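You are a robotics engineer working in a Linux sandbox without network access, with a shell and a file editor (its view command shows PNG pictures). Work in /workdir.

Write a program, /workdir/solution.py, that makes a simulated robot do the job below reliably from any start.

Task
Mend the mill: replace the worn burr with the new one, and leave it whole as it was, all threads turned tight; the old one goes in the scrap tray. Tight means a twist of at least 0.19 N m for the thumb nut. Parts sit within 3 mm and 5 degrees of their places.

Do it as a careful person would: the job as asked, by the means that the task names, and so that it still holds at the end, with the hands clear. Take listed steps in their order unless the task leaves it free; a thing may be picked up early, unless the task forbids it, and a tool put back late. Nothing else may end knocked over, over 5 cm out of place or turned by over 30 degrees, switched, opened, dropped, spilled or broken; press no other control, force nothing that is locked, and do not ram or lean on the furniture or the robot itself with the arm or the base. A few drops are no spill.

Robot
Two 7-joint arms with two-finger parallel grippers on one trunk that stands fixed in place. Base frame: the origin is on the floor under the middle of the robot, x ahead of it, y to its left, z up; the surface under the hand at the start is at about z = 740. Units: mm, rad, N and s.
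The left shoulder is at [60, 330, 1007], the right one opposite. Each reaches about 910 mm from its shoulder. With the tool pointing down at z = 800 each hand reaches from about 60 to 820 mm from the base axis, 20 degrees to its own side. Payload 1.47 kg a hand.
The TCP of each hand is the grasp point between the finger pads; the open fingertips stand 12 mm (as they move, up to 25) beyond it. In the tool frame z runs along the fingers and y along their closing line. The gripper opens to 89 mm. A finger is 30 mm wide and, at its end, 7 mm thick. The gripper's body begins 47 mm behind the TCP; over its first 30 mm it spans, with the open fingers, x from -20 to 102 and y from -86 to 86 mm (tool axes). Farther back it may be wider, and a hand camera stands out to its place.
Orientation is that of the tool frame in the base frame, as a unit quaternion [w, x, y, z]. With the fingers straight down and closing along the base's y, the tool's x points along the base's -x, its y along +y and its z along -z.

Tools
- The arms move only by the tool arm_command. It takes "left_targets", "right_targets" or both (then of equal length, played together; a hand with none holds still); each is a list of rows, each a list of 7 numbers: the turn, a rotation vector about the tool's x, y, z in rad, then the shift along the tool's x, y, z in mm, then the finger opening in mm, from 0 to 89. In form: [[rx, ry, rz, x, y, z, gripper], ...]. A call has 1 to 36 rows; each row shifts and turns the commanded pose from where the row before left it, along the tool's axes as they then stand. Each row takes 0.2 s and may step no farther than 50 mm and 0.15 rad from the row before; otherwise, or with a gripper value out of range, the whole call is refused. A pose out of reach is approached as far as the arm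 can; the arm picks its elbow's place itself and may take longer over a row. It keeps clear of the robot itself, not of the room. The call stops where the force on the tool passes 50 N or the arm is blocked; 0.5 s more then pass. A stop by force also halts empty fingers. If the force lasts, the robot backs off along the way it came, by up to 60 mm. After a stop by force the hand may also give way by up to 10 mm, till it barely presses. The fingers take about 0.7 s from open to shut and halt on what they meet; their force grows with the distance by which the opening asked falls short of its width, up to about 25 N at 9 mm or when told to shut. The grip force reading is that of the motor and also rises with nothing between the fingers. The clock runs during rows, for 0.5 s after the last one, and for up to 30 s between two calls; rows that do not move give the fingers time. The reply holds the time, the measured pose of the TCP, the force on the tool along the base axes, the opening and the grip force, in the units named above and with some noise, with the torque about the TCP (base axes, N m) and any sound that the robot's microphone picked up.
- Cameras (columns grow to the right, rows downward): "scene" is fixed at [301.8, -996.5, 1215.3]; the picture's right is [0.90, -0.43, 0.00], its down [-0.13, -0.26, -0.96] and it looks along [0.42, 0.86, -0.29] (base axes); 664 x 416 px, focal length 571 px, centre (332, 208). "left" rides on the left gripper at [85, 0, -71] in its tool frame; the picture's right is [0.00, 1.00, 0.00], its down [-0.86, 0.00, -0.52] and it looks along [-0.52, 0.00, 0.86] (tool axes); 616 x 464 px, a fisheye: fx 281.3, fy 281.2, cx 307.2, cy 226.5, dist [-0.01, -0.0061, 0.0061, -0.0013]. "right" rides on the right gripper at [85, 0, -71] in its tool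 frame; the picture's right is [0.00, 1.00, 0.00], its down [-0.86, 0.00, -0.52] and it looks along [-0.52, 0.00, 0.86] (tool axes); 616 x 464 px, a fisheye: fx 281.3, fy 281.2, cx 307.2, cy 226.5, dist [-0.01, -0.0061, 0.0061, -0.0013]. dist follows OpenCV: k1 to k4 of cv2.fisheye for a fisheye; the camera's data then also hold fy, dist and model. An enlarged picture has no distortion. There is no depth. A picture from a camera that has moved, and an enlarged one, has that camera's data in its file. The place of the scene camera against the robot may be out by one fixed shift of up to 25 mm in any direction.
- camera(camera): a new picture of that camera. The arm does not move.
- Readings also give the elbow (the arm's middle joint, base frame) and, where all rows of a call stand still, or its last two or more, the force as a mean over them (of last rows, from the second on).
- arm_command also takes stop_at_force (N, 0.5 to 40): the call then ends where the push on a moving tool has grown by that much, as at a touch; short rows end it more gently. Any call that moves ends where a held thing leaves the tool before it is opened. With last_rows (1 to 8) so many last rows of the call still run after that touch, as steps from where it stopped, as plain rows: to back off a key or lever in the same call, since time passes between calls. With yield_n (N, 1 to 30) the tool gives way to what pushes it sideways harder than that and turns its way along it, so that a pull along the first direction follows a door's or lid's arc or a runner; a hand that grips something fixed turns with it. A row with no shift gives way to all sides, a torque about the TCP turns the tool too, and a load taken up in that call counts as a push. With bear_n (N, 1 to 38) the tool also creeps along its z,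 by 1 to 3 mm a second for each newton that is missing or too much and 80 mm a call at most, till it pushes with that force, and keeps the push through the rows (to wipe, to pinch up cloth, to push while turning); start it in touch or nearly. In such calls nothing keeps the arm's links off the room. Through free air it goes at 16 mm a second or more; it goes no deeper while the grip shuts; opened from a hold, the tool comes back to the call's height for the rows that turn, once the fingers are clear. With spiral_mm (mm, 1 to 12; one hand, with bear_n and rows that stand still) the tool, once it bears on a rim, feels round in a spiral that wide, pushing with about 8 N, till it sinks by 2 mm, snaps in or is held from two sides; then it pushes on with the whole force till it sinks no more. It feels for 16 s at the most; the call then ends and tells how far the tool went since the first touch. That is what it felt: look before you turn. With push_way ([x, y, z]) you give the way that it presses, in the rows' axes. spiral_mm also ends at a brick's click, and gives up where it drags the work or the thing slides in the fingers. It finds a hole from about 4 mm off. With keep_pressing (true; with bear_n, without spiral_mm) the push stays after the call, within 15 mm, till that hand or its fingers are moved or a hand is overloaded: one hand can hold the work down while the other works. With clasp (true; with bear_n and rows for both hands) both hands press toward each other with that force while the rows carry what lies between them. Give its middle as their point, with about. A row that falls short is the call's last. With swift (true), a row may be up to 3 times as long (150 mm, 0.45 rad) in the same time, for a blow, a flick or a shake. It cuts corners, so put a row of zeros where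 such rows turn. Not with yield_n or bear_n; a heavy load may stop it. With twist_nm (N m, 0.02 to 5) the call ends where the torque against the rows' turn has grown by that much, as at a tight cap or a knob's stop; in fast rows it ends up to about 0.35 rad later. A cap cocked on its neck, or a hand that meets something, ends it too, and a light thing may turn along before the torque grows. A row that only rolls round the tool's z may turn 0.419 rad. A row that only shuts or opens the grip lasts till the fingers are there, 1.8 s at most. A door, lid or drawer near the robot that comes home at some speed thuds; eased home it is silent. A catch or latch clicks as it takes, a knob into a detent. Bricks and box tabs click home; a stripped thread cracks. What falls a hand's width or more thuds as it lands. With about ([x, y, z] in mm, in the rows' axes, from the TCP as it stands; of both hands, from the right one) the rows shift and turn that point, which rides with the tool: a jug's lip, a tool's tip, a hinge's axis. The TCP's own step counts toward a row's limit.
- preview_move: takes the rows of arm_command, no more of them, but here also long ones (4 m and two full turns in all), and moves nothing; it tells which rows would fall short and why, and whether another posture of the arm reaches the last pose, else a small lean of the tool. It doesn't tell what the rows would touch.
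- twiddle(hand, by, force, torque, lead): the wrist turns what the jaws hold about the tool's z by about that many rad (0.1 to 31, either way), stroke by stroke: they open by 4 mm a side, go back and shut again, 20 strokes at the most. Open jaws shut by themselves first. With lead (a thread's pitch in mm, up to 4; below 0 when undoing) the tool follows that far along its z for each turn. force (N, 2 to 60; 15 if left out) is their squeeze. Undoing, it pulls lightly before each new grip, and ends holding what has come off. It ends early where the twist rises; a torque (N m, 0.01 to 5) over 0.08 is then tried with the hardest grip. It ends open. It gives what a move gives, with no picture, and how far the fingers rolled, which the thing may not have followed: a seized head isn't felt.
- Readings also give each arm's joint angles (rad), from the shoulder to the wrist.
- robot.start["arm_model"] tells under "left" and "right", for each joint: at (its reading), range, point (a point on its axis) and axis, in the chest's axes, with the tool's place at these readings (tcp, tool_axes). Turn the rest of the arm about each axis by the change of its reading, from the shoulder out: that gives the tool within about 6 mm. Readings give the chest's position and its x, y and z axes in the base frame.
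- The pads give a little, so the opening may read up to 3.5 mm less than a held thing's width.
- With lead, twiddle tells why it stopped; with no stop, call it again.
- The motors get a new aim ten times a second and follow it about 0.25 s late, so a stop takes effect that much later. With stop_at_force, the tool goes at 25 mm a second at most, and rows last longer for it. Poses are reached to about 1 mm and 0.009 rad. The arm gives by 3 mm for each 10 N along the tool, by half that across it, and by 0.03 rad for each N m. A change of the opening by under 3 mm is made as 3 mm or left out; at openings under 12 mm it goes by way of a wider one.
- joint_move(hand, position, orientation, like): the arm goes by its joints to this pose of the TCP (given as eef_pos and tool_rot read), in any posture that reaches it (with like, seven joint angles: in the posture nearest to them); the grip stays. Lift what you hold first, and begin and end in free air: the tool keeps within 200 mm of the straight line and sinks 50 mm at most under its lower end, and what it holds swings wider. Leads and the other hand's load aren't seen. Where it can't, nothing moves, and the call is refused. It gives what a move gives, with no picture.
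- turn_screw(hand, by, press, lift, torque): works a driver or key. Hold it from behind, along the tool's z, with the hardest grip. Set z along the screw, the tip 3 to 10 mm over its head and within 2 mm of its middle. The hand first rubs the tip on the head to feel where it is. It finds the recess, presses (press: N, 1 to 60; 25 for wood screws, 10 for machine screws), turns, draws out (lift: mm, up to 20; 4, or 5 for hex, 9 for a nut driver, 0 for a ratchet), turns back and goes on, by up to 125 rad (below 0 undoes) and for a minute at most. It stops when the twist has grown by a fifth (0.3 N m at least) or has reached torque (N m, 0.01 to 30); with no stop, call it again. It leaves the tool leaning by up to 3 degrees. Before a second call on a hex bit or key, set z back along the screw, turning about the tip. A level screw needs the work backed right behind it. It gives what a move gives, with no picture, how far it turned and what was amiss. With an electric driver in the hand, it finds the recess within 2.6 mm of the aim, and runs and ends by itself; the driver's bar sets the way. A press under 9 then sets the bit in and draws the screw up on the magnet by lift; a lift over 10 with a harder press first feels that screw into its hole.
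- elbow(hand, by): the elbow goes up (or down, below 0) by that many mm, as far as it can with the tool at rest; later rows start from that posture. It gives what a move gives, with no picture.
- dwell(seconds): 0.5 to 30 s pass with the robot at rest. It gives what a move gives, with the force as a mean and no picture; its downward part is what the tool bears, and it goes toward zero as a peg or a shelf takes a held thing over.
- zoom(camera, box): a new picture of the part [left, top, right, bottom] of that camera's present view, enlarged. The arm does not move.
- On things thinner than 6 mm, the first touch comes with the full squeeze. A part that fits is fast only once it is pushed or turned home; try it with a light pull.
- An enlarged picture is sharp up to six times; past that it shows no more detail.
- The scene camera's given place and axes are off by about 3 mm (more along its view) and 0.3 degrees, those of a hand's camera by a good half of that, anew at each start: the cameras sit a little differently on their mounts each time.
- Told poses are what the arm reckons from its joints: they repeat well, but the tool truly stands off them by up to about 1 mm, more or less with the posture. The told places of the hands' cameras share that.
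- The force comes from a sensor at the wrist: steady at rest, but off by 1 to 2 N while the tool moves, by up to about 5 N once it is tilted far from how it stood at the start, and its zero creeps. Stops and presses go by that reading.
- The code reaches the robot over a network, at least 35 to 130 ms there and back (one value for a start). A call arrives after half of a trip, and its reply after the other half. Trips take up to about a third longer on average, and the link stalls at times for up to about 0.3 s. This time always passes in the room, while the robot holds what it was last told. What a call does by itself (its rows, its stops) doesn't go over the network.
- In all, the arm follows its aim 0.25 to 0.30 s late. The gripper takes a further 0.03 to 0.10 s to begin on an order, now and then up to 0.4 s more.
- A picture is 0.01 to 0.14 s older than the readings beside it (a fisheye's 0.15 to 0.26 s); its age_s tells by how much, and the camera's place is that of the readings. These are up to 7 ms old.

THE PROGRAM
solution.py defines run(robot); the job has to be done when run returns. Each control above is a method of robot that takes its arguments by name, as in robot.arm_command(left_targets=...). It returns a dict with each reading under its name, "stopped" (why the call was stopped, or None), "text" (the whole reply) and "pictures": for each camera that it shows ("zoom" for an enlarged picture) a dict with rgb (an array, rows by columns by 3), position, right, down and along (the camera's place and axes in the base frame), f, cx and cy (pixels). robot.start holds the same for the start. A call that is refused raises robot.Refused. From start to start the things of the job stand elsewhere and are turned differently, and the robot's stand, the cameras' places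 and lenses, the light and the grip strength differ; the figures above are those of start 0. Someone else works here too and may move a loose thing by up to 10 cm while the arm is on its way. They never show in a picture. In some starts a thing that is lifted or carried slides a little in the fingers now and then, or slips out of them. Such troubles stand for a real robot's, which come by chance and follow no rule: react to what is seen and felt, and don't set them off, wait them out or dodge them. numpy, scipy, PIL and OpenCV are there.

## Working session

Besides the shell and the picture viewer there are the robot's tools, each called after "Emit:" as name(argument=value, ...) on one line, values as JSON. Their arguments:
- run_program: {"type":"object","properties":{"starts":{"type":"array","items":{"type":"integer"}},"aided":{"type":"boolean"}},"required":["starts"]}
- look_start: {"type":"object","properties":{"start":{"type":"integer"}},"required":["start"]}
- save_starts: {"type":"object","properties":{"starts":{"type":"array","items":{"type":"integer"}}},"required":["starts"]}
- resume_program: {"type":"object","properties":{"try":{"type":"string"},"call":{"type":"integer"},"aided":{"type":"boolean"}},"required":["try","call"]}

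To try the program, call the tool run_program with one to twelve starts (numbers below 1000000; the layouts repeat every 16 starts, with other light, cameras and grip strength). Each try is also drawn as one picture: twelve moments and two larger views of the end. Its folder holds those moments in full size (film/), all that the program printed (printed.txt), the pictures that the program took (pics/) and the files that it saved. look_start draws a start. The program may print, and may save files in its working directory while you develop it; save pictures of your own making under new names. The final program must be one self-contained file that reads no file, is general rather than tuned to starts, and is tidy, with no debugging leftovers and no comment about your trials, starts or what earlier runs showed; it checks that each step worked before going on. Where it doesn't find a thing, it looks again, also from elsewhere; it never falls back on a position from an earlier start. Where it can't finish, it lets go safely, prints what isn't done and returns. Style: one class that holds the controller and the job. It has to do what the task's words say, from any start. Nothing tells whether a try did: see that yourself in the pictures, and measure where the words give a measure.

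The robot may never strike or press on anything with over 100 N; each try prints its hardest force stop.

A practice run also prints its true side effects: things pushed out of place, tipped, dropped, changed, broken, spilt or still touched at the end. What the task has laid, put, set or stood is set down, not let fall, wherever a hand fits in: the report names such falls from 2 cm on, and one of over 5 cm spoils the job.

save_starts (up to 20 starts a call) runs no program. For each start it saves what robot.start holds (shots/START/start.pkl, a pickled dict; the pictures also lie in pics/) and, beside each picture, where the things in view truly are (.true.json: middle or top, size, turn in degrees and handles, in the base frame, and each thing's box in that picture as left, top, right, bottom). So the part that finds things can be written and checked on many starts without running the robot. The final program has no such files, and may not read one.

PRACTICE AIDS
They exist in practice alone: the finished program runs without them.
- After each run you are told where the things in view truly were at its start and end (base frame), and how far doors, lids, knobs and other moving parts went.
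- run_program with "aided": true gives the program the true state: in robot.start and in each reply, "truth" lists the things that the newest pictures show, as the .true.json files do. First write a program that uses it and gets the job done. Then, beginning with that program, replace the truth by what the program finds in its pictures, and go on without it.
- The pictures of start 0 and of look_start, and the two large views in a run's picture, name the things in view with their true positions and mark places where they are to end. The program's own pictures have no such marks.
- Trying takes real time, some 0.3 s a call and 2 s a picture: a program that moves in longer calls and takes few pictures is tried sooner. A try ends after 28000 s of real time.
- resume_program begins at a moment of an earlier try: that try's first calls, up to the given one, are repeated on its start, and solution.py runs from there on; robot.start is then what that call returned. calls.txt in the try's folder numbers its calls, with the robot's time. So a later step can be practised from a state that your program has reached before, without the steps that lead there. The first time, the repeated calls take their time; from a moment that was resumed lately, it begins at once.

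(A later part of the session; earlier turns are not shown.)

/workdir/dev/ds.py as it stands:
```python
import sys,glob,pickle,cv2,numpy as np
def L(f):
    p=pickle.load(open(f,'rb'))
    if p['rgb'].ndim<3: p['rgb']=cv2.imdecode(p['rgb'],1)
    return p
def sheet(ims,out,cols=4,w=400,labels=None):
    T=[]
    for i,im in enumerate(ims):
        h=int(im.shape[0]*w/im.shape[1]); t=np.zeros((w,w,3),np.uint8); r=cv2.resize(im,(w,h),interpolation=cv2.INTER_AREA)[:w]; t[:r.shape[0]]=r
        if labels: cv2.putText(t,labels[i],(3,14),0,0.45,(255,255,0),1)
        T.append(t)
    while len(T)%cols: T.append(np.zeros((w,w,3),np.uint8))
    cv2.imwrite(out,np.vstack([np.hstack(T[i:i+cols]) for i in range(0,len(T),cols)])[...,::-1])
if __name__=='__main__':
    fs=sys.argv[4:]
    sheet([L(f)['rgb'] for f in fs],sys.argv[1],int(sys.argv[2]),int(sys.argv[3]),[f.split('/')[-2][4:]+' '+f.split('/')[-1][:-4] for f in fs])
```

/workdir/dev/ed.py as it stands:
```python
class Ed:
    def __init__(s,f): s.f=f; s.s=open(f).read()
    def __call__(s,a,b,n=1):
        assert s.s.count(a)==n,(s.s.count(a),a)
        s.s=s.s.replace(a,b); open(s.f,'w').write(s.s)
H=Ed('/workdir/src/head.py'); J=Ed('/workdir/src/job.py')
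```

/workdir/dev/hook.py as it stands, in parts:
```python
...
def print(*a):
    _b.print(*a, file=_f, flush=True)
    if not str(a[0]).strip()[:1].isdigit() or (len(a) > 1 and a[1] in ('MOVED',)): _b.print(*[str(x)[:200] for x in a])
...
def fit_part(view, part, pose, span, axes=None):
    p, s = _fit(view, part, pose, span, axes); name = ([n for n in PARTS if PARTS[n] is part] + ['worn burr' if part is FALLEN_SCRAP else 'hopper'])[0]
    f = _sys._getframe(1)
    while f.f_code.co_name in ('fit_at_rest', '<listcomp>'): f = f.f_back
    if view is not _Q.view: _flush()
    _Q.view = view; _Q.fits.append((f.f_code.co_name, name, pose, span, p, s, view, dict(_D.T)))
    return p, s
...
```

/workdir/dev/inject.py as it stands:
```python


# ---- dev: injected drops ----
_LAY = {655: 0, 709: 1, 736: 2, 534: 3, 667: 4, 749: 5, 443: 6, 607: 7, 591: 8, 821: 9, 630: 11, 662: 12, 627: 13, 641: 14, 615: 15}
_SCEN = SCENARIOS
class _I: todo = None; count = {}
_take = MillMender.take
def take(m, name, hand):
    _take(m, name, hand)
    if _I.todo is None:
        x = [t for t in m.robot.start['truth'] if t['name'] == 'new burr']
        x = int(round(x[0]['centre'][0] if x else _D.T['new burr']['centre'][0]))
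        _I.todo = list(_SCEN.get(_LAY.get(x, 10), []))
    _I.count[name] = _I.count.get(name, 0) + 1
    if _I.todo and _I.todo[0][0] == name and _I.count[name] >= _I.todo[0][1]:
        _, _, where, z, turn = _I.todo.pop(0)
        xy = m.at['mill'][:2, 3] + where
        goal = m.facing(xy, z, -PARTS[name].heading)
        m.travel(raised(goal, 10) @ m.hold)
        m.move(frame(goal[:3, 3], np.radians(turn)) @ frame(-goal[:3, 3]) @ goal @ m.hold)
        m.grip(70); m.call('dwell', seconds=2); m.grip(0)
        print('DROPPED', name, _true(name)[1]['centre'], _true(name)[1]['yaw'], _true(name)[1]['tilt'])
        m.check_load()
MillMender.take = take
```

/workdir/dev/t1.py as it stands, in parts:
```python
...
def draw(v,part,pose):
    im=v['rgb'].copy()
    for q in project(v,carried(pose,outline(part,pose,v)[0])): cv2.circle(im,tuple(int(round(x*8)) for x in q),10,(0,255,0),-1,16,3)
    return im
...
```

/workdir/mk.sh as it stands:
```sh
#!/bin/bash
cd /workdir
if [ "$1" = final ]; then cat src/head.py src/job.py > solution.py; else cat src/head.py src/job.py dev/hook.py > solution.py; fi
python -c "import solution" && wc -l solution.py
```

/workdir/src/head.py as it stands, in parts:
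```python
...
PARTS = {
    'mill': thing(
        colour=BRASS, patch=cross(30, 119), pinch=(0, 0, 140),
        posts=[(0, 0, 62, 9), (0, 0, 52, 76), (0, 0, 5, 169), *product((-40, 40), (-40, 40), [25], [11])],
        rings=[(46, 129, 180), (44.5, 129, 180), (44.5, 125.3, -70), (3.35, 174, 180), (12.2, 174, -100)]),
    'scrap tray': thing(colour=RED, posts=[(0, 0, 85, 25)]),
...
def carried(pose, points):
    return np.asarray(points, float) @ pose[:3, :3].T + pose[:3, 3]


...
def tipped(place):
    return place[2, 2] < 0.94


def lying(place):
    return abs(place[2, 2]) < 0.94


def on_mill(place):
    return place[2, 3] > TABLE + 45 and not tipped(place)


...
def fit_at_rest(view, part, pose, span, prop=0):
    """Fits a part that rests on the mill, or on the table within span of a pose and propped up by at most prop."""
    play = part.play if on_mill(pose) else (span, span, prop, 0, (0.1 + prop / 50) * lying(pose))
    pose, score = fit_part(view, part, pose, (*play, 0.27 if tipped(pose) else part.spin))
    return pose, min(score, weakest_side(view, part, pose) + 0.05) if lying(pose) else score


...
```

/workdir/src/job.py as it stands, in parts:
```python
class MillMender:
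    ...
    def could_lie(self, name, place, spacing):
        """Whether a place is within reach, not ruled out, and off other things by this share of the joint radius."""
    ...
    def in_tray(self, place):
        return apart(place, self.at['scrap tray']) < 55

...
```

```bash
cd /workdir && ls runs/045_start2 | head -80; grep -n "" runs/045_start2/log.txt | sed -n 60,140p | cut -c1-250
```

```text
01_find_around_mill.pkl
02_find_mill.pkl
03_measure_mill_mill.pkl
04_measure_mill_mill.pkl
05_measure_mill_mill.pkl
06_measure_mill_mill.pkl
07_measure_mill_mill.pkl
08_find_crankarm.pkl
09_find_around_newburr.pkl
100_find_around_newburr.pkl
101_find_newburr.pkl
102_find_newburr.pkl
103_find_newburr.pkl
104_find_around_newburr.pkl
105_find_newburr.pkl
106_find_newburr.pkl
107_find_around_newburr.pkl
108_find_newburr.pkl
109_find_around_newburr.pkl
10_find_newburr.pkl
110_find_newburr.pkl
111_find_around_newburr.pkl
112_find_newburr.pkl
113_find_around_newburr.pkl
114_find_newburr.pkl
115_find_around_newburr.pkl
116_find_newburr.pkl
117_find_newburr.pkl
118_find_around_newburr.pkl
119_find_newburr.pkl
11_find_thumbnut.pkl
120_find_around_newburr.pkl
121_find_newburr.pkl
122_find_newburr.pkl
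123_find_around_newburr.pkl
124_find_newburr.pkl
125_find_newburr.pkl
126_find_newburr.pkl
127_find_around_newburr.pkl
128_find_newburr.pkl
129_find_newburr.pkl
12_inspect_hold_thumbnut.pkl
130_find_newburr.pkl
131_find_around_newburr.pkl
132_find_newburr.pkl
133_find_newburr.pkl
134_find_newburr.pkl
135_find_around_newburr.pkl
136_find_newburr.pkl
137_find_newburr.pkl
138_find_newburr.pkl
139_find_around_newburr.pkl
13_find_thumbnut.pkl
140_find_newburr.pkl
141_find_newburr.pkl
142_find_newburr.pkl
143_find_around_newburr.pkl
144_find_newburr.pkl
145_find_around_newburr.pkl
146_find_newburr.pkl
147_find_around_newburr.pkl
148_find_newburr.pkl
149_find_around_newburr.pkl
14_find_crank.pkl
150_find_newburr.pkl
151_find_around_newburr.pkl
152_find_newburr.pkl
153_find_around_newburr.pkl
154_find_newburr.pkl
155_find_around_newburr.pkl
156_find_newburr.pkl
157_find_newburr.pkl
158_find_around_newburr.pkl
159_find_newburr.pkl
15_inspect_hold_crank.pkl
160_find_around_newburr.pkl
161_find_newburr.pkl
162_find_around_newburr.pkl
163_find_newburr.pkl
164_find_around_newburr.pkl
60: 323.7 RECOVER l p [476.4 295.2 843.1] ln 0 tw -1.49 F [ 0.   0.1 -0.4] T 0.01 o 0.0 q [-0.   0.   0.1  2.4 -0.   0.7 -1.5]
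61: 332.5    tray (array([478.1, 397.6, 744. ]), ' err [ 2.1 -0.4  0. ] yaw -76.0 tilt None')
62: 335.5    27 find_around worn burr span 130 score 0.88 at [466.6 224.8 740. ] tilt 0 d [70.2 -9.9  0. ] [0. 0. 0.] err [ 0.6 -0.2  0. ] yaw -87.0 tilt 0
63: 335.5    28 find worn burr span 3 score 0.84 at [465.9 224.3 740. ] tilt 0 d [0.1 0.  0. ] [0. 0. 0.] err [-0.1 -0.7  0. ] yaw -87.0 tilt 0 alt 0:0.85 110:0.25
64: 335.5 PLAN left no 0 heading 90 lean -0 twist -1.32 [465.9 224.3 800. ]
65: 347.1    29 find worn burr span 3 score 0.89 at [464.9 224.4 740. ] tilt 0 d [-0.  0.  0.] [0. 0. 0.] err [-1.1 -0.6  0. ] yaw -87.0 tilt 0 alt 0:0.89 110:0.32
66: 347.1 PLAN left no 0 heading 90 lean -0 twist -1.32 [464.9 224.4 800. ]
67: 360.4 TOOK worn burr l p [465.6 224.4 814.5] ln 0 tw -1.32 F [-0.1  0.4 -2.6] T 0.0 o 20.6 q [ 0.   0.1  0.2  2.4 -0.   0.6 -1.3]
68: 364.5    tray (array([476.6, 398.7, 744. ]), ' err [0.6 0.7 0. ] yaw -76.0 tilt None')
69: 366.7    30 inspect_hold worn burr span 9 score 0.85 at [477.7 397.2 783.6] tilt 1 d [ 0.1 -1.2 -0.9] [-0.  -0.6  0. ] err [-0.3  0.2 -1.4] yaw -89.0 tilt 0
70: 371.3 LOWER worn burr [478.1 397.6 744. ] left -1.2 stop l p [479.5 398.2 803.7] ln -1 tw -1.73 F [ 0.1  0.3 -2.3] T 0.01 o 20.6 q [-0.2  0.1  0.   2.4 -0.   0.6 -1.7]  err [-0.9 -0.4  0. ] yaw -89.0 tilt 0
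71: 375.2    31 find worn burr span 3 score 0.90 at [479.2 397.9 744. ] tilt 0 d [-0. -0.  0.] [ 0.  0. -0.] err [-0.8 -0.1  0. ] yaw -89.0 tilt 0 alt 0:0.91 110:0.49
72: 375.2    tray (array([476.6, 398.5, 744. ]), ' err [-0.4  0.5  0. ] yaw -76.0 tilt None')
73: 387.3    32 find_around new burr span 130 score 0.76 at [736.1 -68.  740. ] tilt 0 d [-0.1 -0.7  0. ] [ 0.  0. -0.] err [0.1 2.  0. ] yaw -176.0 tilt 0
74: 387.3    33 find new burr span 8 score 0.63 at [737.3 -68.8 740. ] tilt 0 d [0.8 1.2 0. ] [ 0.  0. -0.] err [1.3 1.2 0. ] yaw -176.0 tilt 0
75: 387.3 PLAN right no 0 heading -110 lean 10 twist 0.86 [736.1 -72.2 799.7]
76: 394.5    34 find new burr span 12 score 0.75 at [737.1 -69.  740. ] tilt 0 d [ 0.3 -0.3  0. ] [ 0.  0. -0.] err [1.1 1.  0. ] yaw -176.0 tilt 0
77: 394.5 PLAN right no 0 heading -110 lean 10 twist 0.86 [735.8 -72.5 799.7]
78: 403.4 TOOK new burr r p [735.6 -72.6 814.6] ln 10 tw 0.86 F [-0.2 -0.1 -2.8] T 0.0 o 21.7 q [ 0.2  1.   0.2  1.  -0.   1.  -0.9]
79: 405.2 SLID new burr [-3.8 -0.5 36.5] [-19.6 -38.3 172.6] tilt 15 [702.0, -49.0, 768.0] r p [733.9 -72.4 941.4] ln 10 tw 0.86 F [-0.2 -0.1 -0.3] T 0.0 o 0.0 q [ 0.2  1.   0.2  0.7 -0.   1.4 -0.9]
80: 405.2 STOP stopped in row 5 (right hand): the held thing left the tool; the commanded pose is now the measured one r p [733.9 -72.4 941.4] ln 10 tw 0.86 F [-0.2 -0.1 -0.3] T 0.0 o 0.0 q [ 0.2  1.   0.2  0.7 -0.   1.4 -0.9]
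81:Trying again: the new burr is not in the fingers.
82: 405.2 RECOVER r p [733.9 -72.4 941.4] ln 10 tw 0.86 F [-0.2 -0.1 -0.3] T 0.0 o 0.0 q [ 0.2  1.   0.2  0.7 -0.   1.4 -0.9]
83: 413.7    35 find_around new burr span 130 score 0.62 at [709.  -48.6 740. ] tilt 0 d [-20.4 -26.2   0. ] [ 0.  0. -0.] err [7.  0.4 2. ] yaw 148.0 tilt 15
84: 413.7    36 find new burr span 3 score 0.53 at [709.5 -48.9 740. ] tilt 0 d [ 0. -0.  0.] [0. 0. 0.] err [7.5 0.1 2. ] yaw 148.0 tilt 15 alt 0:0.53 110:0.36
85: 413.7    37 find new burr span 3 score 0.53 at [709.5 -48.9 740. ] tilt 0 d [-0.1  0.1  0. ] [0. 0. 0.] err [7.5 0.1 2. ] yaw 148.0 tilt 15 alt 0:0.54 110:0.19
86: 428.8    38 find_around new burr span 130 score 0.58 at [708.8 -47.7 740. ] tilt 0 d [-122.4   67.5    0. ] [ 0.  0. -0.] err [6.8 1.3 2. ] yaw 148.0 tilt 15
87: 428.8    39 find new burr span 3 score 0.50 at [709.4 -47.5 740. ] tilt 0 d [ 0.  -0.1  0. ] [ 0.  0. -0.] err [7.4 1.5 2. ] yaw 148.0 tilt 15 alt 0:0.52 110:0.32
88: 428.8    40 find new burr span 3 score 0.37 at [ 628.3 -185.5  740. ] tilt 0 d [ 0.1 -0.3  0. ] [0. 0. 0.] err [ -73.7 -136.5    2. ] yaw 148.0 tilt 15 alt 0:0.37 110:0.38
89: 428.8    could_lie new burr [ 628.3 -185.5] False 312
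90: 442.8    41 find_around new burr span 130 score 0.60 at [709.3 -48.3 740. ] tilt 0 d [-20.7 -25.9   0. ] [ 0.  0. -0.] err [7.3 0.7 2. ] yaw 148.0 tilt 15
91: 442.8    42 find new burr span 3 score 0.54 at [709.6 -48.6 740. ] tilt 0 d [-0.  0.  0.] [0. 0. 0.] err [7.6 0.4 2. ] yaw 148.0 tilt 15 alt 0:0.54 110:0.35
92: 442.8    43 find new burr span 8 score 0.30 at [ 859.7 -115.8  753.2] tilt 92 d [7.5 4.  0.9] [  4.8 -10.2   1. ] err [157.7 -66.8  15.2] yaw 148.0 tilt 15 alt 0:0.24 100:0.30 110:0.36
93: 442.8    44 find new burr span 3 score 0.53 at [709.8 -48.6 740. ] tilt 0 d [-0.1  0.   0. ] [0. 0. 0.] err [7.8 0.4 2. ] yaw 148.0 tilt 15 alt 0:0.54 110:0.19
94: 462.2    45 find_around new burr span 130 score 0.55 at [708.5 -47.7 740. ] tilt 0 d [ -77.7 -116.     0. ] [ 0.  0. -0.] err [6.5 1.3 2. ] yaw 148.0 tilt 15
95: 462.2    46 find new burr span 3 score 0.59 at [709.2 -48.1 740. ] tilt 0 d [0. 0. 0.] [0. 0. 0.] err [7.2 0.9 2. ] yaw 148.0 tilt 15 alt 0:0.60 110:0.28
96: 462.2    47 find new burr span 3 score 0.60 at [709.2 -48.1 740. ] tilt 0 d [-0.  -0.2  0. ] [0. 0. 0.] err [7.2 0.9 2. ] yaw 148.0 tilt 15 alt 0:0.60 110:0.20
97: 476.9    48 find_around new burr span 130 score 0.49 at [ 946.1 -318.4  740. ] tilt 0 d [ 35.7 122.    0. ] [ 0.  0. -0.] err [ 244.1 -269.4    2. ] yaw 148.0 tilt 15
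98: 476.9    49 find new burr span 3 score 0.35 at [ 947.5 -318.2  740. ] tilt 0 d [-0.   0.2  0. ] [ 0.  0. -0.] err [ 245.5 -269.2    2. ] yaw 148.0 tilt 15 alt 0:0.35 110:0.42
99: 476.9    could_lie new burr [ 947.5 -318.2] False 0
100: 486.3    50 find_around new burr span 130 score 0.71 at [484.1 -97.4 740. ] tilt 0 d [-64.1 -89.6   0. ] [ 0.  0. -0.] err [-217.9  -48.4    2. ] yaw 148.0 tilt 15
101: 486.3    51 find new burr span 3 score 0.44 at [483.8 -97.8 740. ] tilt 0 d [-0.1 -0.2  0. ] [ 0.  0. -0.] err [-218.2  -48.8    2. ] yaw 148.0 tilt 15 alt 0:0.46 110:0.26
102: 486.3    could_lie new burr [483.8 -97.8] False 316
103: 486.3    52 find new burr span 3 score 0.38 at [ 619.4 -185.1  740. ] tilt 0 d [-0.6 -0.2  0. ] [0. 0. 0.] err [ -82.6 -136.1    2. ] yaw 148.0 tilt 15 alt 0:0.40 110:0.36
104: 486.3    could_lie new burr [ 619.4 -185.1] False 312
105: 502.6    53 find_around new burr span 130 score 0.23 at [ 175.2 -520.5  740. ] tilt 0 d [111.5 -32.7   0. ] [ 0.  0. -0.] err [-526.8 -471.5    2. ] yaw 148.0 tilt 15
106: 502.6    54 find new burr span 8 score 0.25 at [ 161.8 -553.3  760.1] tilt 98 d [ 0.9 -1.5  2.7] [ 7.5 -4.9  1.7] err [-540.2 -504.3   22.1] yaw 148.0 tilt 15 alt 0:0.18 100:0.25 110:0.22
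107: 515.1    55 find_around new burr span 130 score 0.38 at [ 878.3 -507.   740. ] tilt 0 d [-127.4   23.3    0. ] [ 0.  0. -0.] err [ 176.3 -458.     2. ] yaw 148.0 tilt 15
108: 515.1    56 find new burr span 8 score 0.30 at [ 866.4 -462.9  762. ] tilt 105 d [1.6 0.9 0.1] [ 0.4 -0.3  0.1] err [ 164.4 -413.9   24. ] yaw 148.0 tilt 15 alt 0:0.23 110:0.35
109: 515.1    57 find new burr span 8 score 0.45 at [ 853.5 -533.3  760.1] tilt 95 d [-4.4 -7.1 -0.2] [ 1.1 -0.8  0.1] err [ 151.5 -484.3   22.1] yaw 148.0 tilt 15 alt 0:0.16 100:0.45 110:0.28
110: 531.0    58 find_around new burr span 130 score 0.35 at [ 346.9 -680.3  740. ] tilt 0 d [ 48.8 -81.    0. ] [ 0.  0. -0.] err [-355.1 -631.3    2. ] yaw 148.0 tilt 15
111: 531.0    59 find new burr span 8 score 0.28 at [ 333.8 -698.4  766.9] tilt 107 d [-0.5 -1.7  0.4] [ 0.7 -2.6  0.3] err [-368.2 -649.4   28.9] yaw 148.0 tilt 15 alt 0:0.26 110:0.32
112: 542.2    60 find_around new burr span 130 score 0.23 at [ 150.7 -464.2  740. ] tilt 0 d [-17.4 -51.6   0. ] [ 0.  0. -0.] err [-551.3 -415.2    2. ] yaw 148.0 tilt 15
113: 542.2    61 find new burr span 8 score 0.36 at [ 159.4 -480.9  762.3] tilt 104 d [0.  8.  0.2] [ 0.6 -0.3  0.2] err [-542.6 -431.9   24.3] yaw 148.0 tilt 15 alt 0:0.20 100:0.36 110:0.46
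114: 554.8    62 find_around new burr span 130 score 0.22 at [ 789.8 -678.7  740. ] tilt 0 d [48.5 84.5  0. ] [ 0.  0. -0.] err [  87.8 -629.7    2. ] yaw 148.0 tilt 15
115: 554.8    63 find new burr span 8 score 0.29 at [ 833.7 -669.8  773.6] tilt 113 d [-3.9 -1.9  0. ] [ 0.1 -1.3  0. ] err [ 131.7 -620.8   35.6] yaw 148.0 tilt 15 alt 0:0.20 110:0.42
116: 567.5    64 find_around new burr span 130 score 0.22 at [ 124.2 -485.4  740. ] tilt 0 d [ 125.9 -129.2    0. ] [ 0.  0. -0.] err [-577.8 -436.4    2. ] yaw 148.0 tilt 15
117: 567.5    65 find new burr span 3 score 0.19 at [ 119.4 -486.3  740. ] tilt 0 d [-0. -0.  0.] [0. 0. 0.] err [-582.6 -437.3    2. ] yaw 148.0 tilt 15 alt 0:0.19 110:0.25
118: 577.6    66 find_around new burr span 130 score 0.68 at [475.1 -97.7 740. ] tilt 0 d [-70.7   3.8   0. ] [ 0.  0. -0.] err [-226.9  -48.7    2. ] yaw 148.0 tilt 15
119: 577.6    67 find new burr span 3 score 0.50 at [475.4 -98.3 740. ] tilt 0 d [ 0. -0.  0.] [0. 0. 0.] err [-226.6  -49.3    2. ] yaw 148.0 tilt 15 alt 0:0.50 110:0.21
120: 577.6    could_lie new burr [475.4 -98.3] False 312
121: 589.0    68 find_around new burr span 130 score 0.57 at [ 963.3 -489.   740. ] tilt 0 d [-54.8  88.7   0. ] [ 0.  0. -0.] err [ 261.3 -440.     2. ] yaw 148.0 tilt 15
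122: 589.0    69 find new burr span 3 score 0.46 at [ 964.2 -489.4  740. ] tilt 0 d [-0. -0.  0.] [ 0.  0. -0.] err [ 262.2 -440.4    2. ] yaw 148.0 tilt 15 alt 0:0.46 110:0.40
123: 589.0    could_lie new burr [ 964.2 -489.4] False 0
124: 589.0    70 find new burr span 8 score 0.26 at [ 861.  -479.7  760.2] tilt 102 d [0.9 0.4 0.3] [ 0. -0.  0.] err [ 159.  -430.7   22.2] yaw 148.0 tilt 15 alt 0:0.18 100:0.26 110:0.30
125: 606.5    71 find_around new burr span 130 score 0.32 at [ 229.  -680.4  740. ] tilt 0 d [86.7 17.5  0. ] [ 0.  0. -0.] err [-473.  -631.4    2. ] yaw 148.0 tilt 15
126: 606.5    72 find new burr span 8 score 0.38 at [ 227.4 -697.8  765. ] tilt 113 d [ 4.3  2.  -0.6] [4.1 0.8 1.7] err [-474.6 -648.8   27. ] yaw 148.0 tilt 15 alt 0:0.19 110:0.47
127: 619.1    73 find_around new burr span 130 score 0.30 at [ 558.1 -678.6  740. ] tilt 0 d [ 45.2 -81.7   0. ] [ 0.  0. -0.] err [-143.9 -629.6    2. ] yaw 148.0 tilt 15
128: 619.1    74 find new burr span 8 score 0.28 at [ 520.9 -666.1  757.4] tilt 100 d [1.8 0.3 1.9] [ 6.4 -0.2  1.2] err [-181.1 -617.1   19.4] yaw 148.0 tilt 15 alt 0:0.22 100:0.28 110:0.34
129: 629.7    75 find_around new burr span 130 score 0.27 at [ 364.7 -680.6  740. ] tilt 0 d [  70.4 -119.     0. ] [ 0.  0. -0.] err [-337.3 -631.6    2. ] yaw 148.0 tilt 15
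130: 629.7    76 find new burr span 8 score 0.30 at [ 367.  -687.8  766.9] tilt 105 d [-6.1  3.3 -0.3] [2.2 2.4 0.5] err [-335.  -638.8   28.9] yaw 148.0 tilt 15 alt 0:0.22 100:0.30 110:0.42
131: 643.2    77 find_around new burr span 130 score 0.15 at [181.4 195.  740. ] tilt 0 d [-121.3  -69.8    0. ] [ 0.  0. -0.] err [-520.6  244.     2. ] yaw 148.0 tilt 15
132: 649.5    78 find_around new burr span 130 score 0.33 at [ 625.4 -204.8  740. ] tilt 0 d [-75.   -6.5   0. ] [ 0.  0. -0.] err [ -76.6 -155.8    2. ] yaw 148.0 tilt 15
133: 649.5    79 find new burr span 3 score 0.23 at [ 621.2 -203.8  740. ] tilt 0 d [-0.2 -1.1  0. ] [ 0.  0. -0.] err [ -80.8 -154.8    2. ] yaw 148.0 tilt 15 alt 0:0.24 110:0.34
134: 649.5    could_lie new burr [ 621.2 -203.8] False 316
135: 649.5    80 find new burr span 3 score 0.22 at [ 633.7 -196.5  740. ] tilt 0 d [-2.7 -2.3  0. ] [0. 0. 0.] err [ -68.3 -147.5    2. ] yaw 148.0 tilt 15 alt 0:0.22 110:0.33
136: 649.5    could_lie new burr [ 633.7 -196.5] False 316
137: 665.7    81 find_around new burr span 130 score 0.15 at [183.9  43.8 740. ] tilt 0 d [-80.1 -65.5   0. ] [ 0.  0. -0.] err [-518.1   92.8    2. ] yaw 148.0 tilt 15
138: 673.3    82 find_around new burr span 130 score 0.49 at [ 878.  -434.2  740. ] tilt 0 d [33.7 58.6  0. ] [ 0.  0. -0.] err [ 176.  -385.2    2. ] yaw 148.0 tilt 15
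139: 673.3    83 find new burr span 3 score 0.34 at [ 871.9 -431.3  740. ] tilt 0 d [-0.  -0.3  0. ] [0. 0. 0.] err [ 169.9 -382.3    2. ] yaw 148.0 tilt 15 alt 0:0.34 110:0.48
140: 682.2    84 find_around new burr span 130 score 0.36 at [ 630.  -190.3  740. ] tilt 0 d [-44.4 -26.1   0. ] [ 0.  0. -0.] err [ -72.  -141.3    2. ] yaw 148.0 tilt 15
```

```bash
cd /workdir && cat > dev/t24.py <<'E'
from t1 import *
import glob
ims=[]
for k in (36,37,39,42,44,46,47,40,49,51,52,67,69,83):
    v=L(glob.glob(f'runs/045_start2/{k:02d}_*.pkl')[0]); part=PARTS['new burr']; p0=v['found']
    if tipped(p0): continue
    t=time.time()
    p,s=fit_part(v,part,p0,(8,8,4,0.33,0.33,0))
    tl=np.degrees(np.arccos(p[2,2]))
    print(k,'%.2f -> %.2f'%(v['score'],s),p[:3,3],'centre',carried(p,(0,0,23)),'tilt %.0f'%tl,'%.1fs'%(time.time()-t))
    ims.append(draw(v,part,p))
sheet(ims,'/workdir/pics/s1.png',5,300)
E
python dev/t24.py
```

```text
36 0.53 -> 0.68 [696.8  -49.   744.51] centre [703.04 -48.82 766.64] tilt 16 0.3s
37 0.53 -> 0.71 [696.85 -48.95 744.84] centre [703.07 -48.79 766.98] tilt 16 0.3s
39 0.50 -> 0.72 [696.5  -47.31 743.83] centre [702.83 -47.53 765.94] tilt 16 0.3s
42 0.54 -> 0.71 [697.02 -48.87 743.98] centre [703.31 -48.65 766.1 ] tilt 16 0.3s
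44 0.53 -> 0.71 [696.95 -48.69 743.56] centre [703.28 -48.55 765.68] tilt 16 0.2s
46 0.59 -> 0.72 [696.58 -49.73 745.03] centre [702.74 -49.07 767.18] tilt 16 0.3s
47 0.60 -> 0.71 [698.24 -49.71 744.39] centre [703.58 -49.04 766.75] tilt 14 0.2s
40 0.37 -> 0.39 [ 621.31 -191.45  740.79] centre [ 624.68 -188.57  763.36] tilt 11 0.3s
49 0.35 -> 0.46 [ 951.59 -315.61  742.16] centre [ 948.51 -316.68  764.93] tilt 8 0.3s
51 0.44 -> 0.51 [ 468.84 -111.01  742.63] centre [ 476.13 -104.09  763.31] tilt 26 0.3s
52 0.38 -> 0.43 [ 625.52 -189.62  738.77] centre [ 622.91 -187.56  761.53] tilt 8 0.3s
67 0.50 -> 0.58 [ 484.48 -103.05  745.04] centre [ 479.92 -100.41  767.43] tilt 13 0.3s
69 0.46 -> 0.49 [ 983.14 -492.5   738.57] centre [ 975.68 -491.52  760.31] tilt 19 0.2s
83 0.34 -> 0.39 [ 887.25 -430.76  744.69] centre [ 882.22 -432.56  767.06] tilt 13 0.3s
```

View /workdir/pics/s1.png

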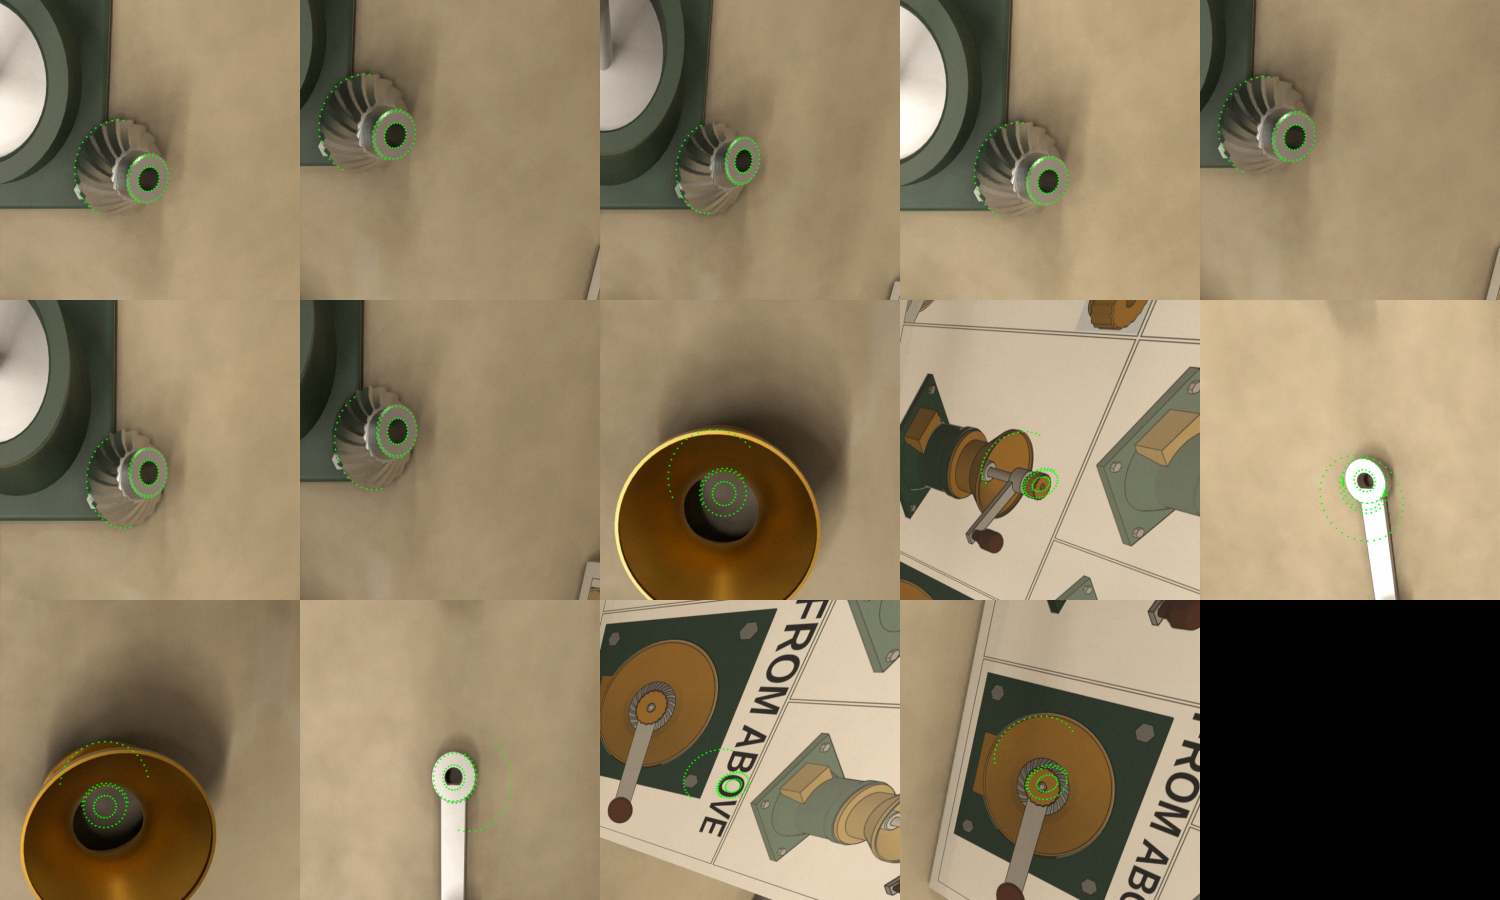

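```bash
cd /workdir && python - <<'E'
import glob,re,pickle,numpy as np
rows=[]
for f in sorted(glob.glob('runs/0[34]*_start*/log.txt')):
    tray=None
    for l in open(f):
        m=re.search(r'tray \(array\(\[\s*([-\d.]+),\s*([-\d.]+)',l)
        if m: tray=np.array([float(m[1]),float(m[2])])
        m=re.search(r'\d+ find (worn burr|new burr|thumb nut|crank|hopper) span \d+ score ([\d.-]+) at \[\s*([-\d.]+)\s+([-\d.]+)\s+([-\d.]+)\s*\] tilt (\d+).*?(c?err) \[\s*([-\d.]+)\s+([-\d.]+)',l)
        if m and tray is not None and np.hypot(float(m[3])-tray[0],float(m[4])-tray[1])<55:
            e=np.hypot(float(m[8]),float(m[9]))
            rows.append((m[1],int(m[6])>20,e<8,float(m[2]),f.split('/')[1]))
for key in sorted({r[:3] for r in rows}):
    s=sorted(r[3] for r in rows if r[:3]==key); print(key,len(s),s[:8],s[-5:])
E
```

```text
('new burr', False, np.False_) 34 [0.3, 0.35, 0.36, 0.38, 0.39, 0.4, 0.4, 0.4] [0.46, 0.47, 0.48, 0.49, 0.53]
('new burr', True, np.False_) 45 [0.17, 0.17, 0.17, 0.18, 0.18, 0.19, 0.19, 0.19] [0.31, 0.31, 0.32, 0.48, 0.48]
('worn burr', False, np.False_) 1 [0.89] [0.89]
('worn burr', False, np.True_) 69 [0.73, 0.75, 0.76, 0.76, 0.82, 0.82, 0.82, 0.84] [0.93, 0.93, 0.93, 0.93, 0.93]
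('worn burr', True, np.True_) 8 [0.62, 0.67, 0.68, 0.68, 0.71, 0.72, 0.72, 0.73] [0.68, 0.71, 0.72, 0.72, 0.73]
```

```bash
cd /workdir/dev && cat > p60.py <<'E'
from ed import *
H('''    play = part.play if on_mill(pose) else (span, span, prop, 0, (0.1 + prop / 50) * lying(pose))
''','''    tilts = (0, 0.1 + prop / 50) if lying(pose) else (prop / 15, prop / 15)
    play = part.play if on_mill(pose) else (span, span, prop, *tilts)
''')
J('''        if lying(pose) and not open_table:
            pose, score = fit_at_rest(view, part, pose, 8, prop=5)
        likely = name == 'mill' or self.could_lie(name, pose, 0.55) and (open_table or self.in_tray(pose))
        return pose if score + 0.23 * likely > (0.53 if lying(pose) else 0.75) else None
''','''        if part.rests and not open_table:
            propped, better = fit_at_rest(view, part, pose, 8, prop=5)
            pose, score = (propped, better) if lying(pose) else (pose, max(score, better))
        free = name == 'mill' or self.could_lie(name, pose, 0.55)
        trust = 0.23 if free and (open_table or name == 'mill') else 0.13 * (free and not lying(pose))
        return pose if score + trust > (0.53 if lying(pose) else 0.75) else None
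''')
E
python p60.py && cd .. && ./mk.sh && cat runs/045_start2/calls.txt | grep -n "40[0-9]\.\|41[0-4]\." | head -20; cat mki.sh; sed -n 1,60p runs/045_start2/log.txt | grep -n "INJ\|SLID\|Trying"
```

```text
1386 solution.py
239:239 400.5 s arm_command
240:240 402.0 s arm_command
241:241 403.4 s arm_command
242:242 405.2 s arm_command
243:243 406.5 s arm_command
244:244 409.6 s arm_command
245:245 409.7 s preview_move
246:246 411.2 s arm_command
247:247 412.6 s arm_command
248:248 413.7 s dwell
249:249 413.8 s camera
250:250 414.0 s zoom
251:251 414.6 s zoom
731:731 1401.9 s arm_command
732:732 1403.0 s dwell
733:733 1403.1 s camera
734:734 1403.2 s zoom
735:735 1403.8 s zoom
736:736 1412.7 s arm_command
737:737 1412.8 s preview_move
#!/bin/bash
cd /workdir; (cat src/head.py src/job.py dev/hook.py; echo "SCENARIOS = $1"; cat dev/inject.py) > solution.py; python -c "import solution" && wc -l solution.py
33: 209.6 SLID hopper [ -0.9 -15.2  50.4] [ -9.   57.3 138.9] tilt 0 [630.0, -10.0, 839.0] r p [646.4 -48.7 983.5] ln -0 tw -0.28 F [ 0.  -0.1 -0.4] T 0.0 o 0.0 q [ 0.   0.6  0.3  1.3  0.5  1.2 -0.1]
35:Trying again: the hopper is not in the fingers.
57: 323.7 SLID worn burr [-0.2 -0.5 36.3] [69.1 10.2 79.2] tilt 1 [466.0, 226.0, 764.0] l p [476.4 295.2 843.1] ln 0 tw -1.49 F [ 0.   0.1 -0.4] T 0.01 o 0.0 q [-0.   0.   0.1  2.4 -0.   0.7 -1.5]
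59:Trying again: the worn burr is not in the fingers.
```

```bash
cd /workdir && ls runs/045_start2 | grep -v pkl; grep -h "^SCENARIOS" runs/045_start2/*.py 2>/dev/null; cat dev/inject.py; grep -n "INJ\|inj" runs/045_start2/printed.txt | head
```

```text
bare.png
calls.txt
film
film.png
log.txt
pics
printed.txt
solution.py
SCENARIOS = {8: [('worn burr',1,(0,-130),815,(60,0,0))], 0: [('thumb nut',1,(0,0),921,(0,0,0)), ('worn burr',1,(1,0),923,(0,0,0))], 1: [('crank',1,(0.5,0),923,(0,0,0)), ('new burr',1,(1,1),923,(0,0,0))], 2: [('hopper',1,(8,5),923,(0,0,0)), ('new burr',1,(0,1.5),923,(0,0,0))], 3: [('worn burr',1,(2,1),923,(0,0,0)), ('hopper',2,(0,16),923,(0,0,0))], 4: [('new burr',1,(0,0),923,(0,0,0)), ('crank',2,(0,0),923,(0,0,0))], 5: [('worn burr',1,(0,0),923,(0,0,0)), ('thumb nut',2,(0,0),923,(0,0,0))], 6: [('hopper',1,(-35,0),923,(0,0,0))], 7: [('crank',1,(-8,0),923,(0,0,0))], 9: [('new burr',1,(-8,-5),923,(0,0,0))], 10: [('worn burr',1,(-20,0),923,(0,0,0))], 11: [('thumb nut',1,(-3,0),923,(0,0,0))]}


# ---- dev: injected drops ----
_LAY = {655: 0, 709: 1, 736: 2, 534: 3, 667: 4, 749: 5, 443: 6, 607: 7, 591: 8, 821: 9, 630: 11, 662: 12, 627: 13, 641: 14, 615: 15}
_SCEN = SCENARIOS
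class _I: todo = None; count = {}
_take = MillMender.take
def take(m, name, hand):
    _take(m, name, hand)
    if _I.todo is None:
        x = [t for t in m.robot.start['truth'] if t['name'] == 'new burr']
        x = int(round(x[0]['centre'][0] if x else _D.T['new burr']['centre'][0]))
        _I.todo = list(_SCEN.get(_LAY.get(x, 10), []))
    _I.count[name] = _I.count.get(name, 0) + 1
    if _I.todo and _I.todo[0][0] == name and _I.count[name] >= _I.todo[0][1]:
        _, _, where, z, turn = _I.todo.pop(0)
        xy = m.at['mill'][:2, 3] + where
        goal = m.facing(xy, z, -PARTS[name].heading)
        m.travel(raised(goal, 10) @ m.hold)
        m.move(frame(goal[:3, 3], np.radians(turn)) @ frame(-goal[:3, 3]) @ goal @ m.hold)
        m.grip(70); m.call('dwell', seconds=2); m.grip(0)
        print('DROPPED', name, _true(name)[1]['centre'], _true(name)[1]['yaw'], _true(name)[1]['tilt'])
        m.check_load()
MillMender.take = take
```

```bash
cd /workdir && ./mki.sh "{2: [('hopper',1,(8,5),923,(0,0,0))], 5: [('new burr',1,(72,-30),790,(0,0,0))], 7: [('thumb nut',1,(-66,10),770,(0,0,0))], 3: [('worn burr',1,(-70,-20),790,(0,0,0))]}"
```

```text
1411 solution.py
```

Emit:
run_program(starts=[2,5,7,3], aided=true)

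```text
start 2: the program ran to its end; ended at 672 s after 385 calls; force stops 0; side effects: none; picture: runs/046_start2/film.png
truly, at the start (base frame, mm): new burr middle [736.0, -70.0, 763.0], turned -176.0 degrees; brass hopper middle [630.0, -10.0, 839.0], turned -90.0 degrees; mill crank middle [630.0, -53.0, 902.0], turned -90.0 degrees; thumb nut middle [630.0, -10.0, 905.0], turned -90.0 degrees; worn burr middle [630.0, -10.0, 828.0], turned -90.0 degrees; scrap top [476.0, 398.0, 744.0], turned -76.0 degrees; scrap tray middle [476.0, 398.0, 752.0], turned -76.0 degrees
truly, at the end (base frame, mm): new burr middle [630.0, -11.0, 828.0], turned -163.0 degrees; brass hopper middle [631.0, -11.0, 839.0], turned -66.0 degrees; mill crank middle [629.0, -53.0, 902.0], turned -91.0 degrees; thumb nut middle [630.0, -10.0, 905.0], turned -71.0 degrees; worn burr middle [479.0, 396.0, 767.0], turned -90.0 degrees; scrap top [476.0, 398.0, 744.0], turned -76.0 degrees; scrap tray middle [476.0, 398.0, 752.0], turned -76.0 degrees
DROPPED hopper [630.0, -10.0, 839.0] -65.0 0
Trying again: the hopper is not in the fingers.
Trying again: the thumb nut is not in the fingers.
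The thumb nut is tightened to 0.32 N m.
The mill is mended.

start 5: the program ran to its end; ended at 1412 s after 703 calls; force stops 0; side effects: none; picture: runs/046_start5/film.png
truly, at the start (base frame, mm): new burr middle [749.0, -268.0, 763.0], turned 0.0 degrees; brass hopper middle [630.0, -60.0, 839.0], turned -90.0 degrees; mill crank middle [630.0, -103.0, 902.0], turned -90.0 degrees; thumb nut middle [630.0, -60.0, 905.0], turned -90.0 degrees; worn burr middle [630.0, -60.0, 828.0], turned -90.0 degrees; scrap top [596.0, 277.0, 744.0], turned -113.0 degrees
truly, at the end (base frame, mm): new burr middle [630.0, -60.0, 828.0], turned -18.0 degrees; brass hopper middle [631.0, -59.0, 839.0], turned -92.0 degrees; mill crank middle [629.0, -103.0, 902.0], turned -91.0 degrees; thumb nut middle [630.0, -60.0, 905.0], turned -113.0 degrees; worn burr middle [597.0, 277.0, 767.0], turned -91.0 degrees; scrap top [596.0, 277.0, 744.0], turned -113.0 degrees; scrap tray middle [596.0, 277.0, 752.0], turned -113.0 degrees
Trying again: the thumb nut is not in the fingers.
 131.6 MOVED thumb nut [322.0, 208.0, 757.0] -> [239. 285. 748.] 151.0 0
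 484.7 MOVED worn burr [500.0, 72.0, 763.0] -> [517.  10. 763.] -92.0 0
Trying again: the worn burr is not in the fingers.
DROPPED new burr [789.0, -115.0, 757.0] 118.0 107
Trying again: the new burr is not in the fingers.
 624.4 MOVED new burr [792.0, -110.0, 757.0] -> [ 756. -146.  760.] 119.0 107
Trying again: no hand reaches the place.
 693.4 MOVED new burr [755.0, -147.0, 757.0] -> [ 731. -191.  760.] 117.0 107
Trying again: the new burr has swung round in the fingers.
 781.9 MOVED new burr [370.0, 146.0, 790.0] -> [384. 143. 757.] 117.0 107
Setting down: the new burr does not stand upright yet.
Trying again: the new burr is not in the fingers.
Trying again: the thumb nut is not in the fingers.
Trying again: the thumb nut is not in the fingers.
The thumb nut is tightened to 0.31 N m.
The mill is mended.

start 7: the program ran to its end; ended at 609 s after 369 calls; force stops 0; side effects: none; picture: runs/046_start7/film.png
truly, at the start (base frame, mm): new burr middle [607.0, -302.0, 763.0], turned -10.0 degrees; brass hopper middle [630.0, -110.0, 839.0], turned -90.0 degrees; mill crank middle [630.0, -153.0, 902.0], turned -90.0 degrees; thumb nut middle [630.0, -110.0, 905.0], turned -90.0 degrees; worn burr middle [630.0, -110.0, 828.0], turned -90.0 degrees; scrap top [619.0, 211.0, 744.0], turned -101.0 degrees
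truly, at the end (base frame, mm): new burr middle [630.0, -110.0, 828.0], turned -11.0 degrees; brass hopper middle [631.0, -110.0, 839.0], turned -95.0 degrees; mill crank middle [630.0, -153.0, 902.0], turned -90.0 degrees; thumb nut middle [630.0, -110.0, 905.0], turned -11.0 degrees; worn burr middle [620.0, 211.0, 767.0], turned -90.0 degrees; scrap top [619.0, 211.0, 744.0], turned -101.0 degrees; scrap tray middle [619.0, 211.0, 752.0], turned -101.0 degrees; leaflet middle [833.0, -307.0, 873.0], turned -85.0 degrees
Trying again: the right hand was stopped on its way.
The thumb nut is tightened to 0.32 N m.
The mill is mended.

start 3: the program ran to its end; ended at 642 s after 378 calls; force stops 0; side effects: none; picture: runs/046_start3/film.png
truly, at the start (base frame, mm): new burr middle [534.0, -170.0, 763.0], turned 54.0 degrees; brass hopper middle [630.0, -60.0, 839.0], turned -90.0 degrees; mill crank middle [630.0, -103.0, 902.0], turned -90.0 degrees; thumb nut middle [630.0, -60.0, 905.0], turned -90.0 degrees; worn burr middle [630.0, -60.0, 828.0], turned -90.0 degrees; scrap top [622.0, 381.0, 744.0], turned -87.0 degrees
truly, at the end (base frame, mm): new burr middle [630.0, -60.0, 828.0], turned 54.0 degrees; brass hopper middle [631.0, -60.0, 839.0], turned -68.0 degrees; mill crank middle [630.0, -103.0, 902.0], turned -91.0 degrees; thumb nut middle [630.0, -60.0, 905.0], turned -62.0 degrees; worn burr middle [625.0, 379.0, 767.0], turned -90.0 degrees; scrap top [622.0, 381.0, 744.0], turned -87.0 degrees; scrap tray middle [622.0, 381.0, 752.0], turned -87.0 degrees; leaflet middle [865.0, -378.0, 873.0], turned -97.0 degrees
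DROPPED worn burr [500.0, -79.0, 763.0] -87.0 0
Trying again: the worn burr is not in the fingers.
 439.1 MOVED mill crank [626.0, -293.0, 759.0] -> [ 595. -345.  759.] -96.0 0
Trying again: the crank is not where it was.
The thumb nut is tightened to 0.28 N m.
The mill is mended.
```

```bash
cd /workdir && grep -n -B3 -A4 "stopped on its way" runs/046_start7/log.txt | cut -c1-260; ./mk.sh final; awk 'length>120' solution.py | wc -l; grep -n "open(\|pickle\|truth" solution.py; cp -r src src_v5
```

```text
16-  53.9    11 find thumb nut span 0 score 0.67 at [ 630.3 -109.6  897.3] tilt 0 d [ 0.5 -0.3  0.3] [0.  0.  0.7] err [0.3 0.4 0.3] yaw -90.0 tilt 0
17-  53.9 PLAN right no 0 heading 87 lean -0 twist -2.00 [ 630.7 -109.1  924. ]
18- 124.3 TOOK thumb nut r p [ 630.1 -108.6  950. ] ln 0 tw 2.00 F [-0.2  0.  -0.7] T 0.0 o 24.1 q [ 0.   0.5  0.5  1.4 -0.2  1.3 -1.9]
19:Trying again: the right hand was stopped on its way.
20- 129.7 RECOVER r p [565.7 -99.3 886.4] ln 0 tw 1.14 F [-0.4 -0.1  0.5] T 0.01 o 24.1 q [ 0.1  0.4  0.4  1.8 -0.2  1.  -1. ]
21- 141.7    12 inspect_hold thumb nut span 9 score 0.83 at [475.9 -97.1 764. ] tilt 0 d [ 2.1 -0.6 -0.3] [-0.  -0.4  3.4] err [ 0.9  0.9 -0. ] yaw -22.0 tilt 0
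22- 145.2 LOWER thumb nut [ 475. -100.  740.] left -0.4 stop r p [ 474.5 -101.6  766.9] ln -0 tw 1.01 F [-0.2 -0.2  0.1] T 0.01 o 24.1 q [ 0.2  0.4  0.3  2.2 -0.2  0.6 -0.8]  err [1. 0. 0.] yaw -26.0 tilt 0
23- 149.0    13 find thumb nut span 3 score 0.94 at [475.  -99.5 740. ] tilt 0 d [-0.  -0.1  0. ] [ 0.   0.  -0.1] err [1.  0.5 0. ] yaw -26.0 tilt 0 alt 0:0.94 50:0.53 90:0.40 180:0.36
1295 solution.py
0
```

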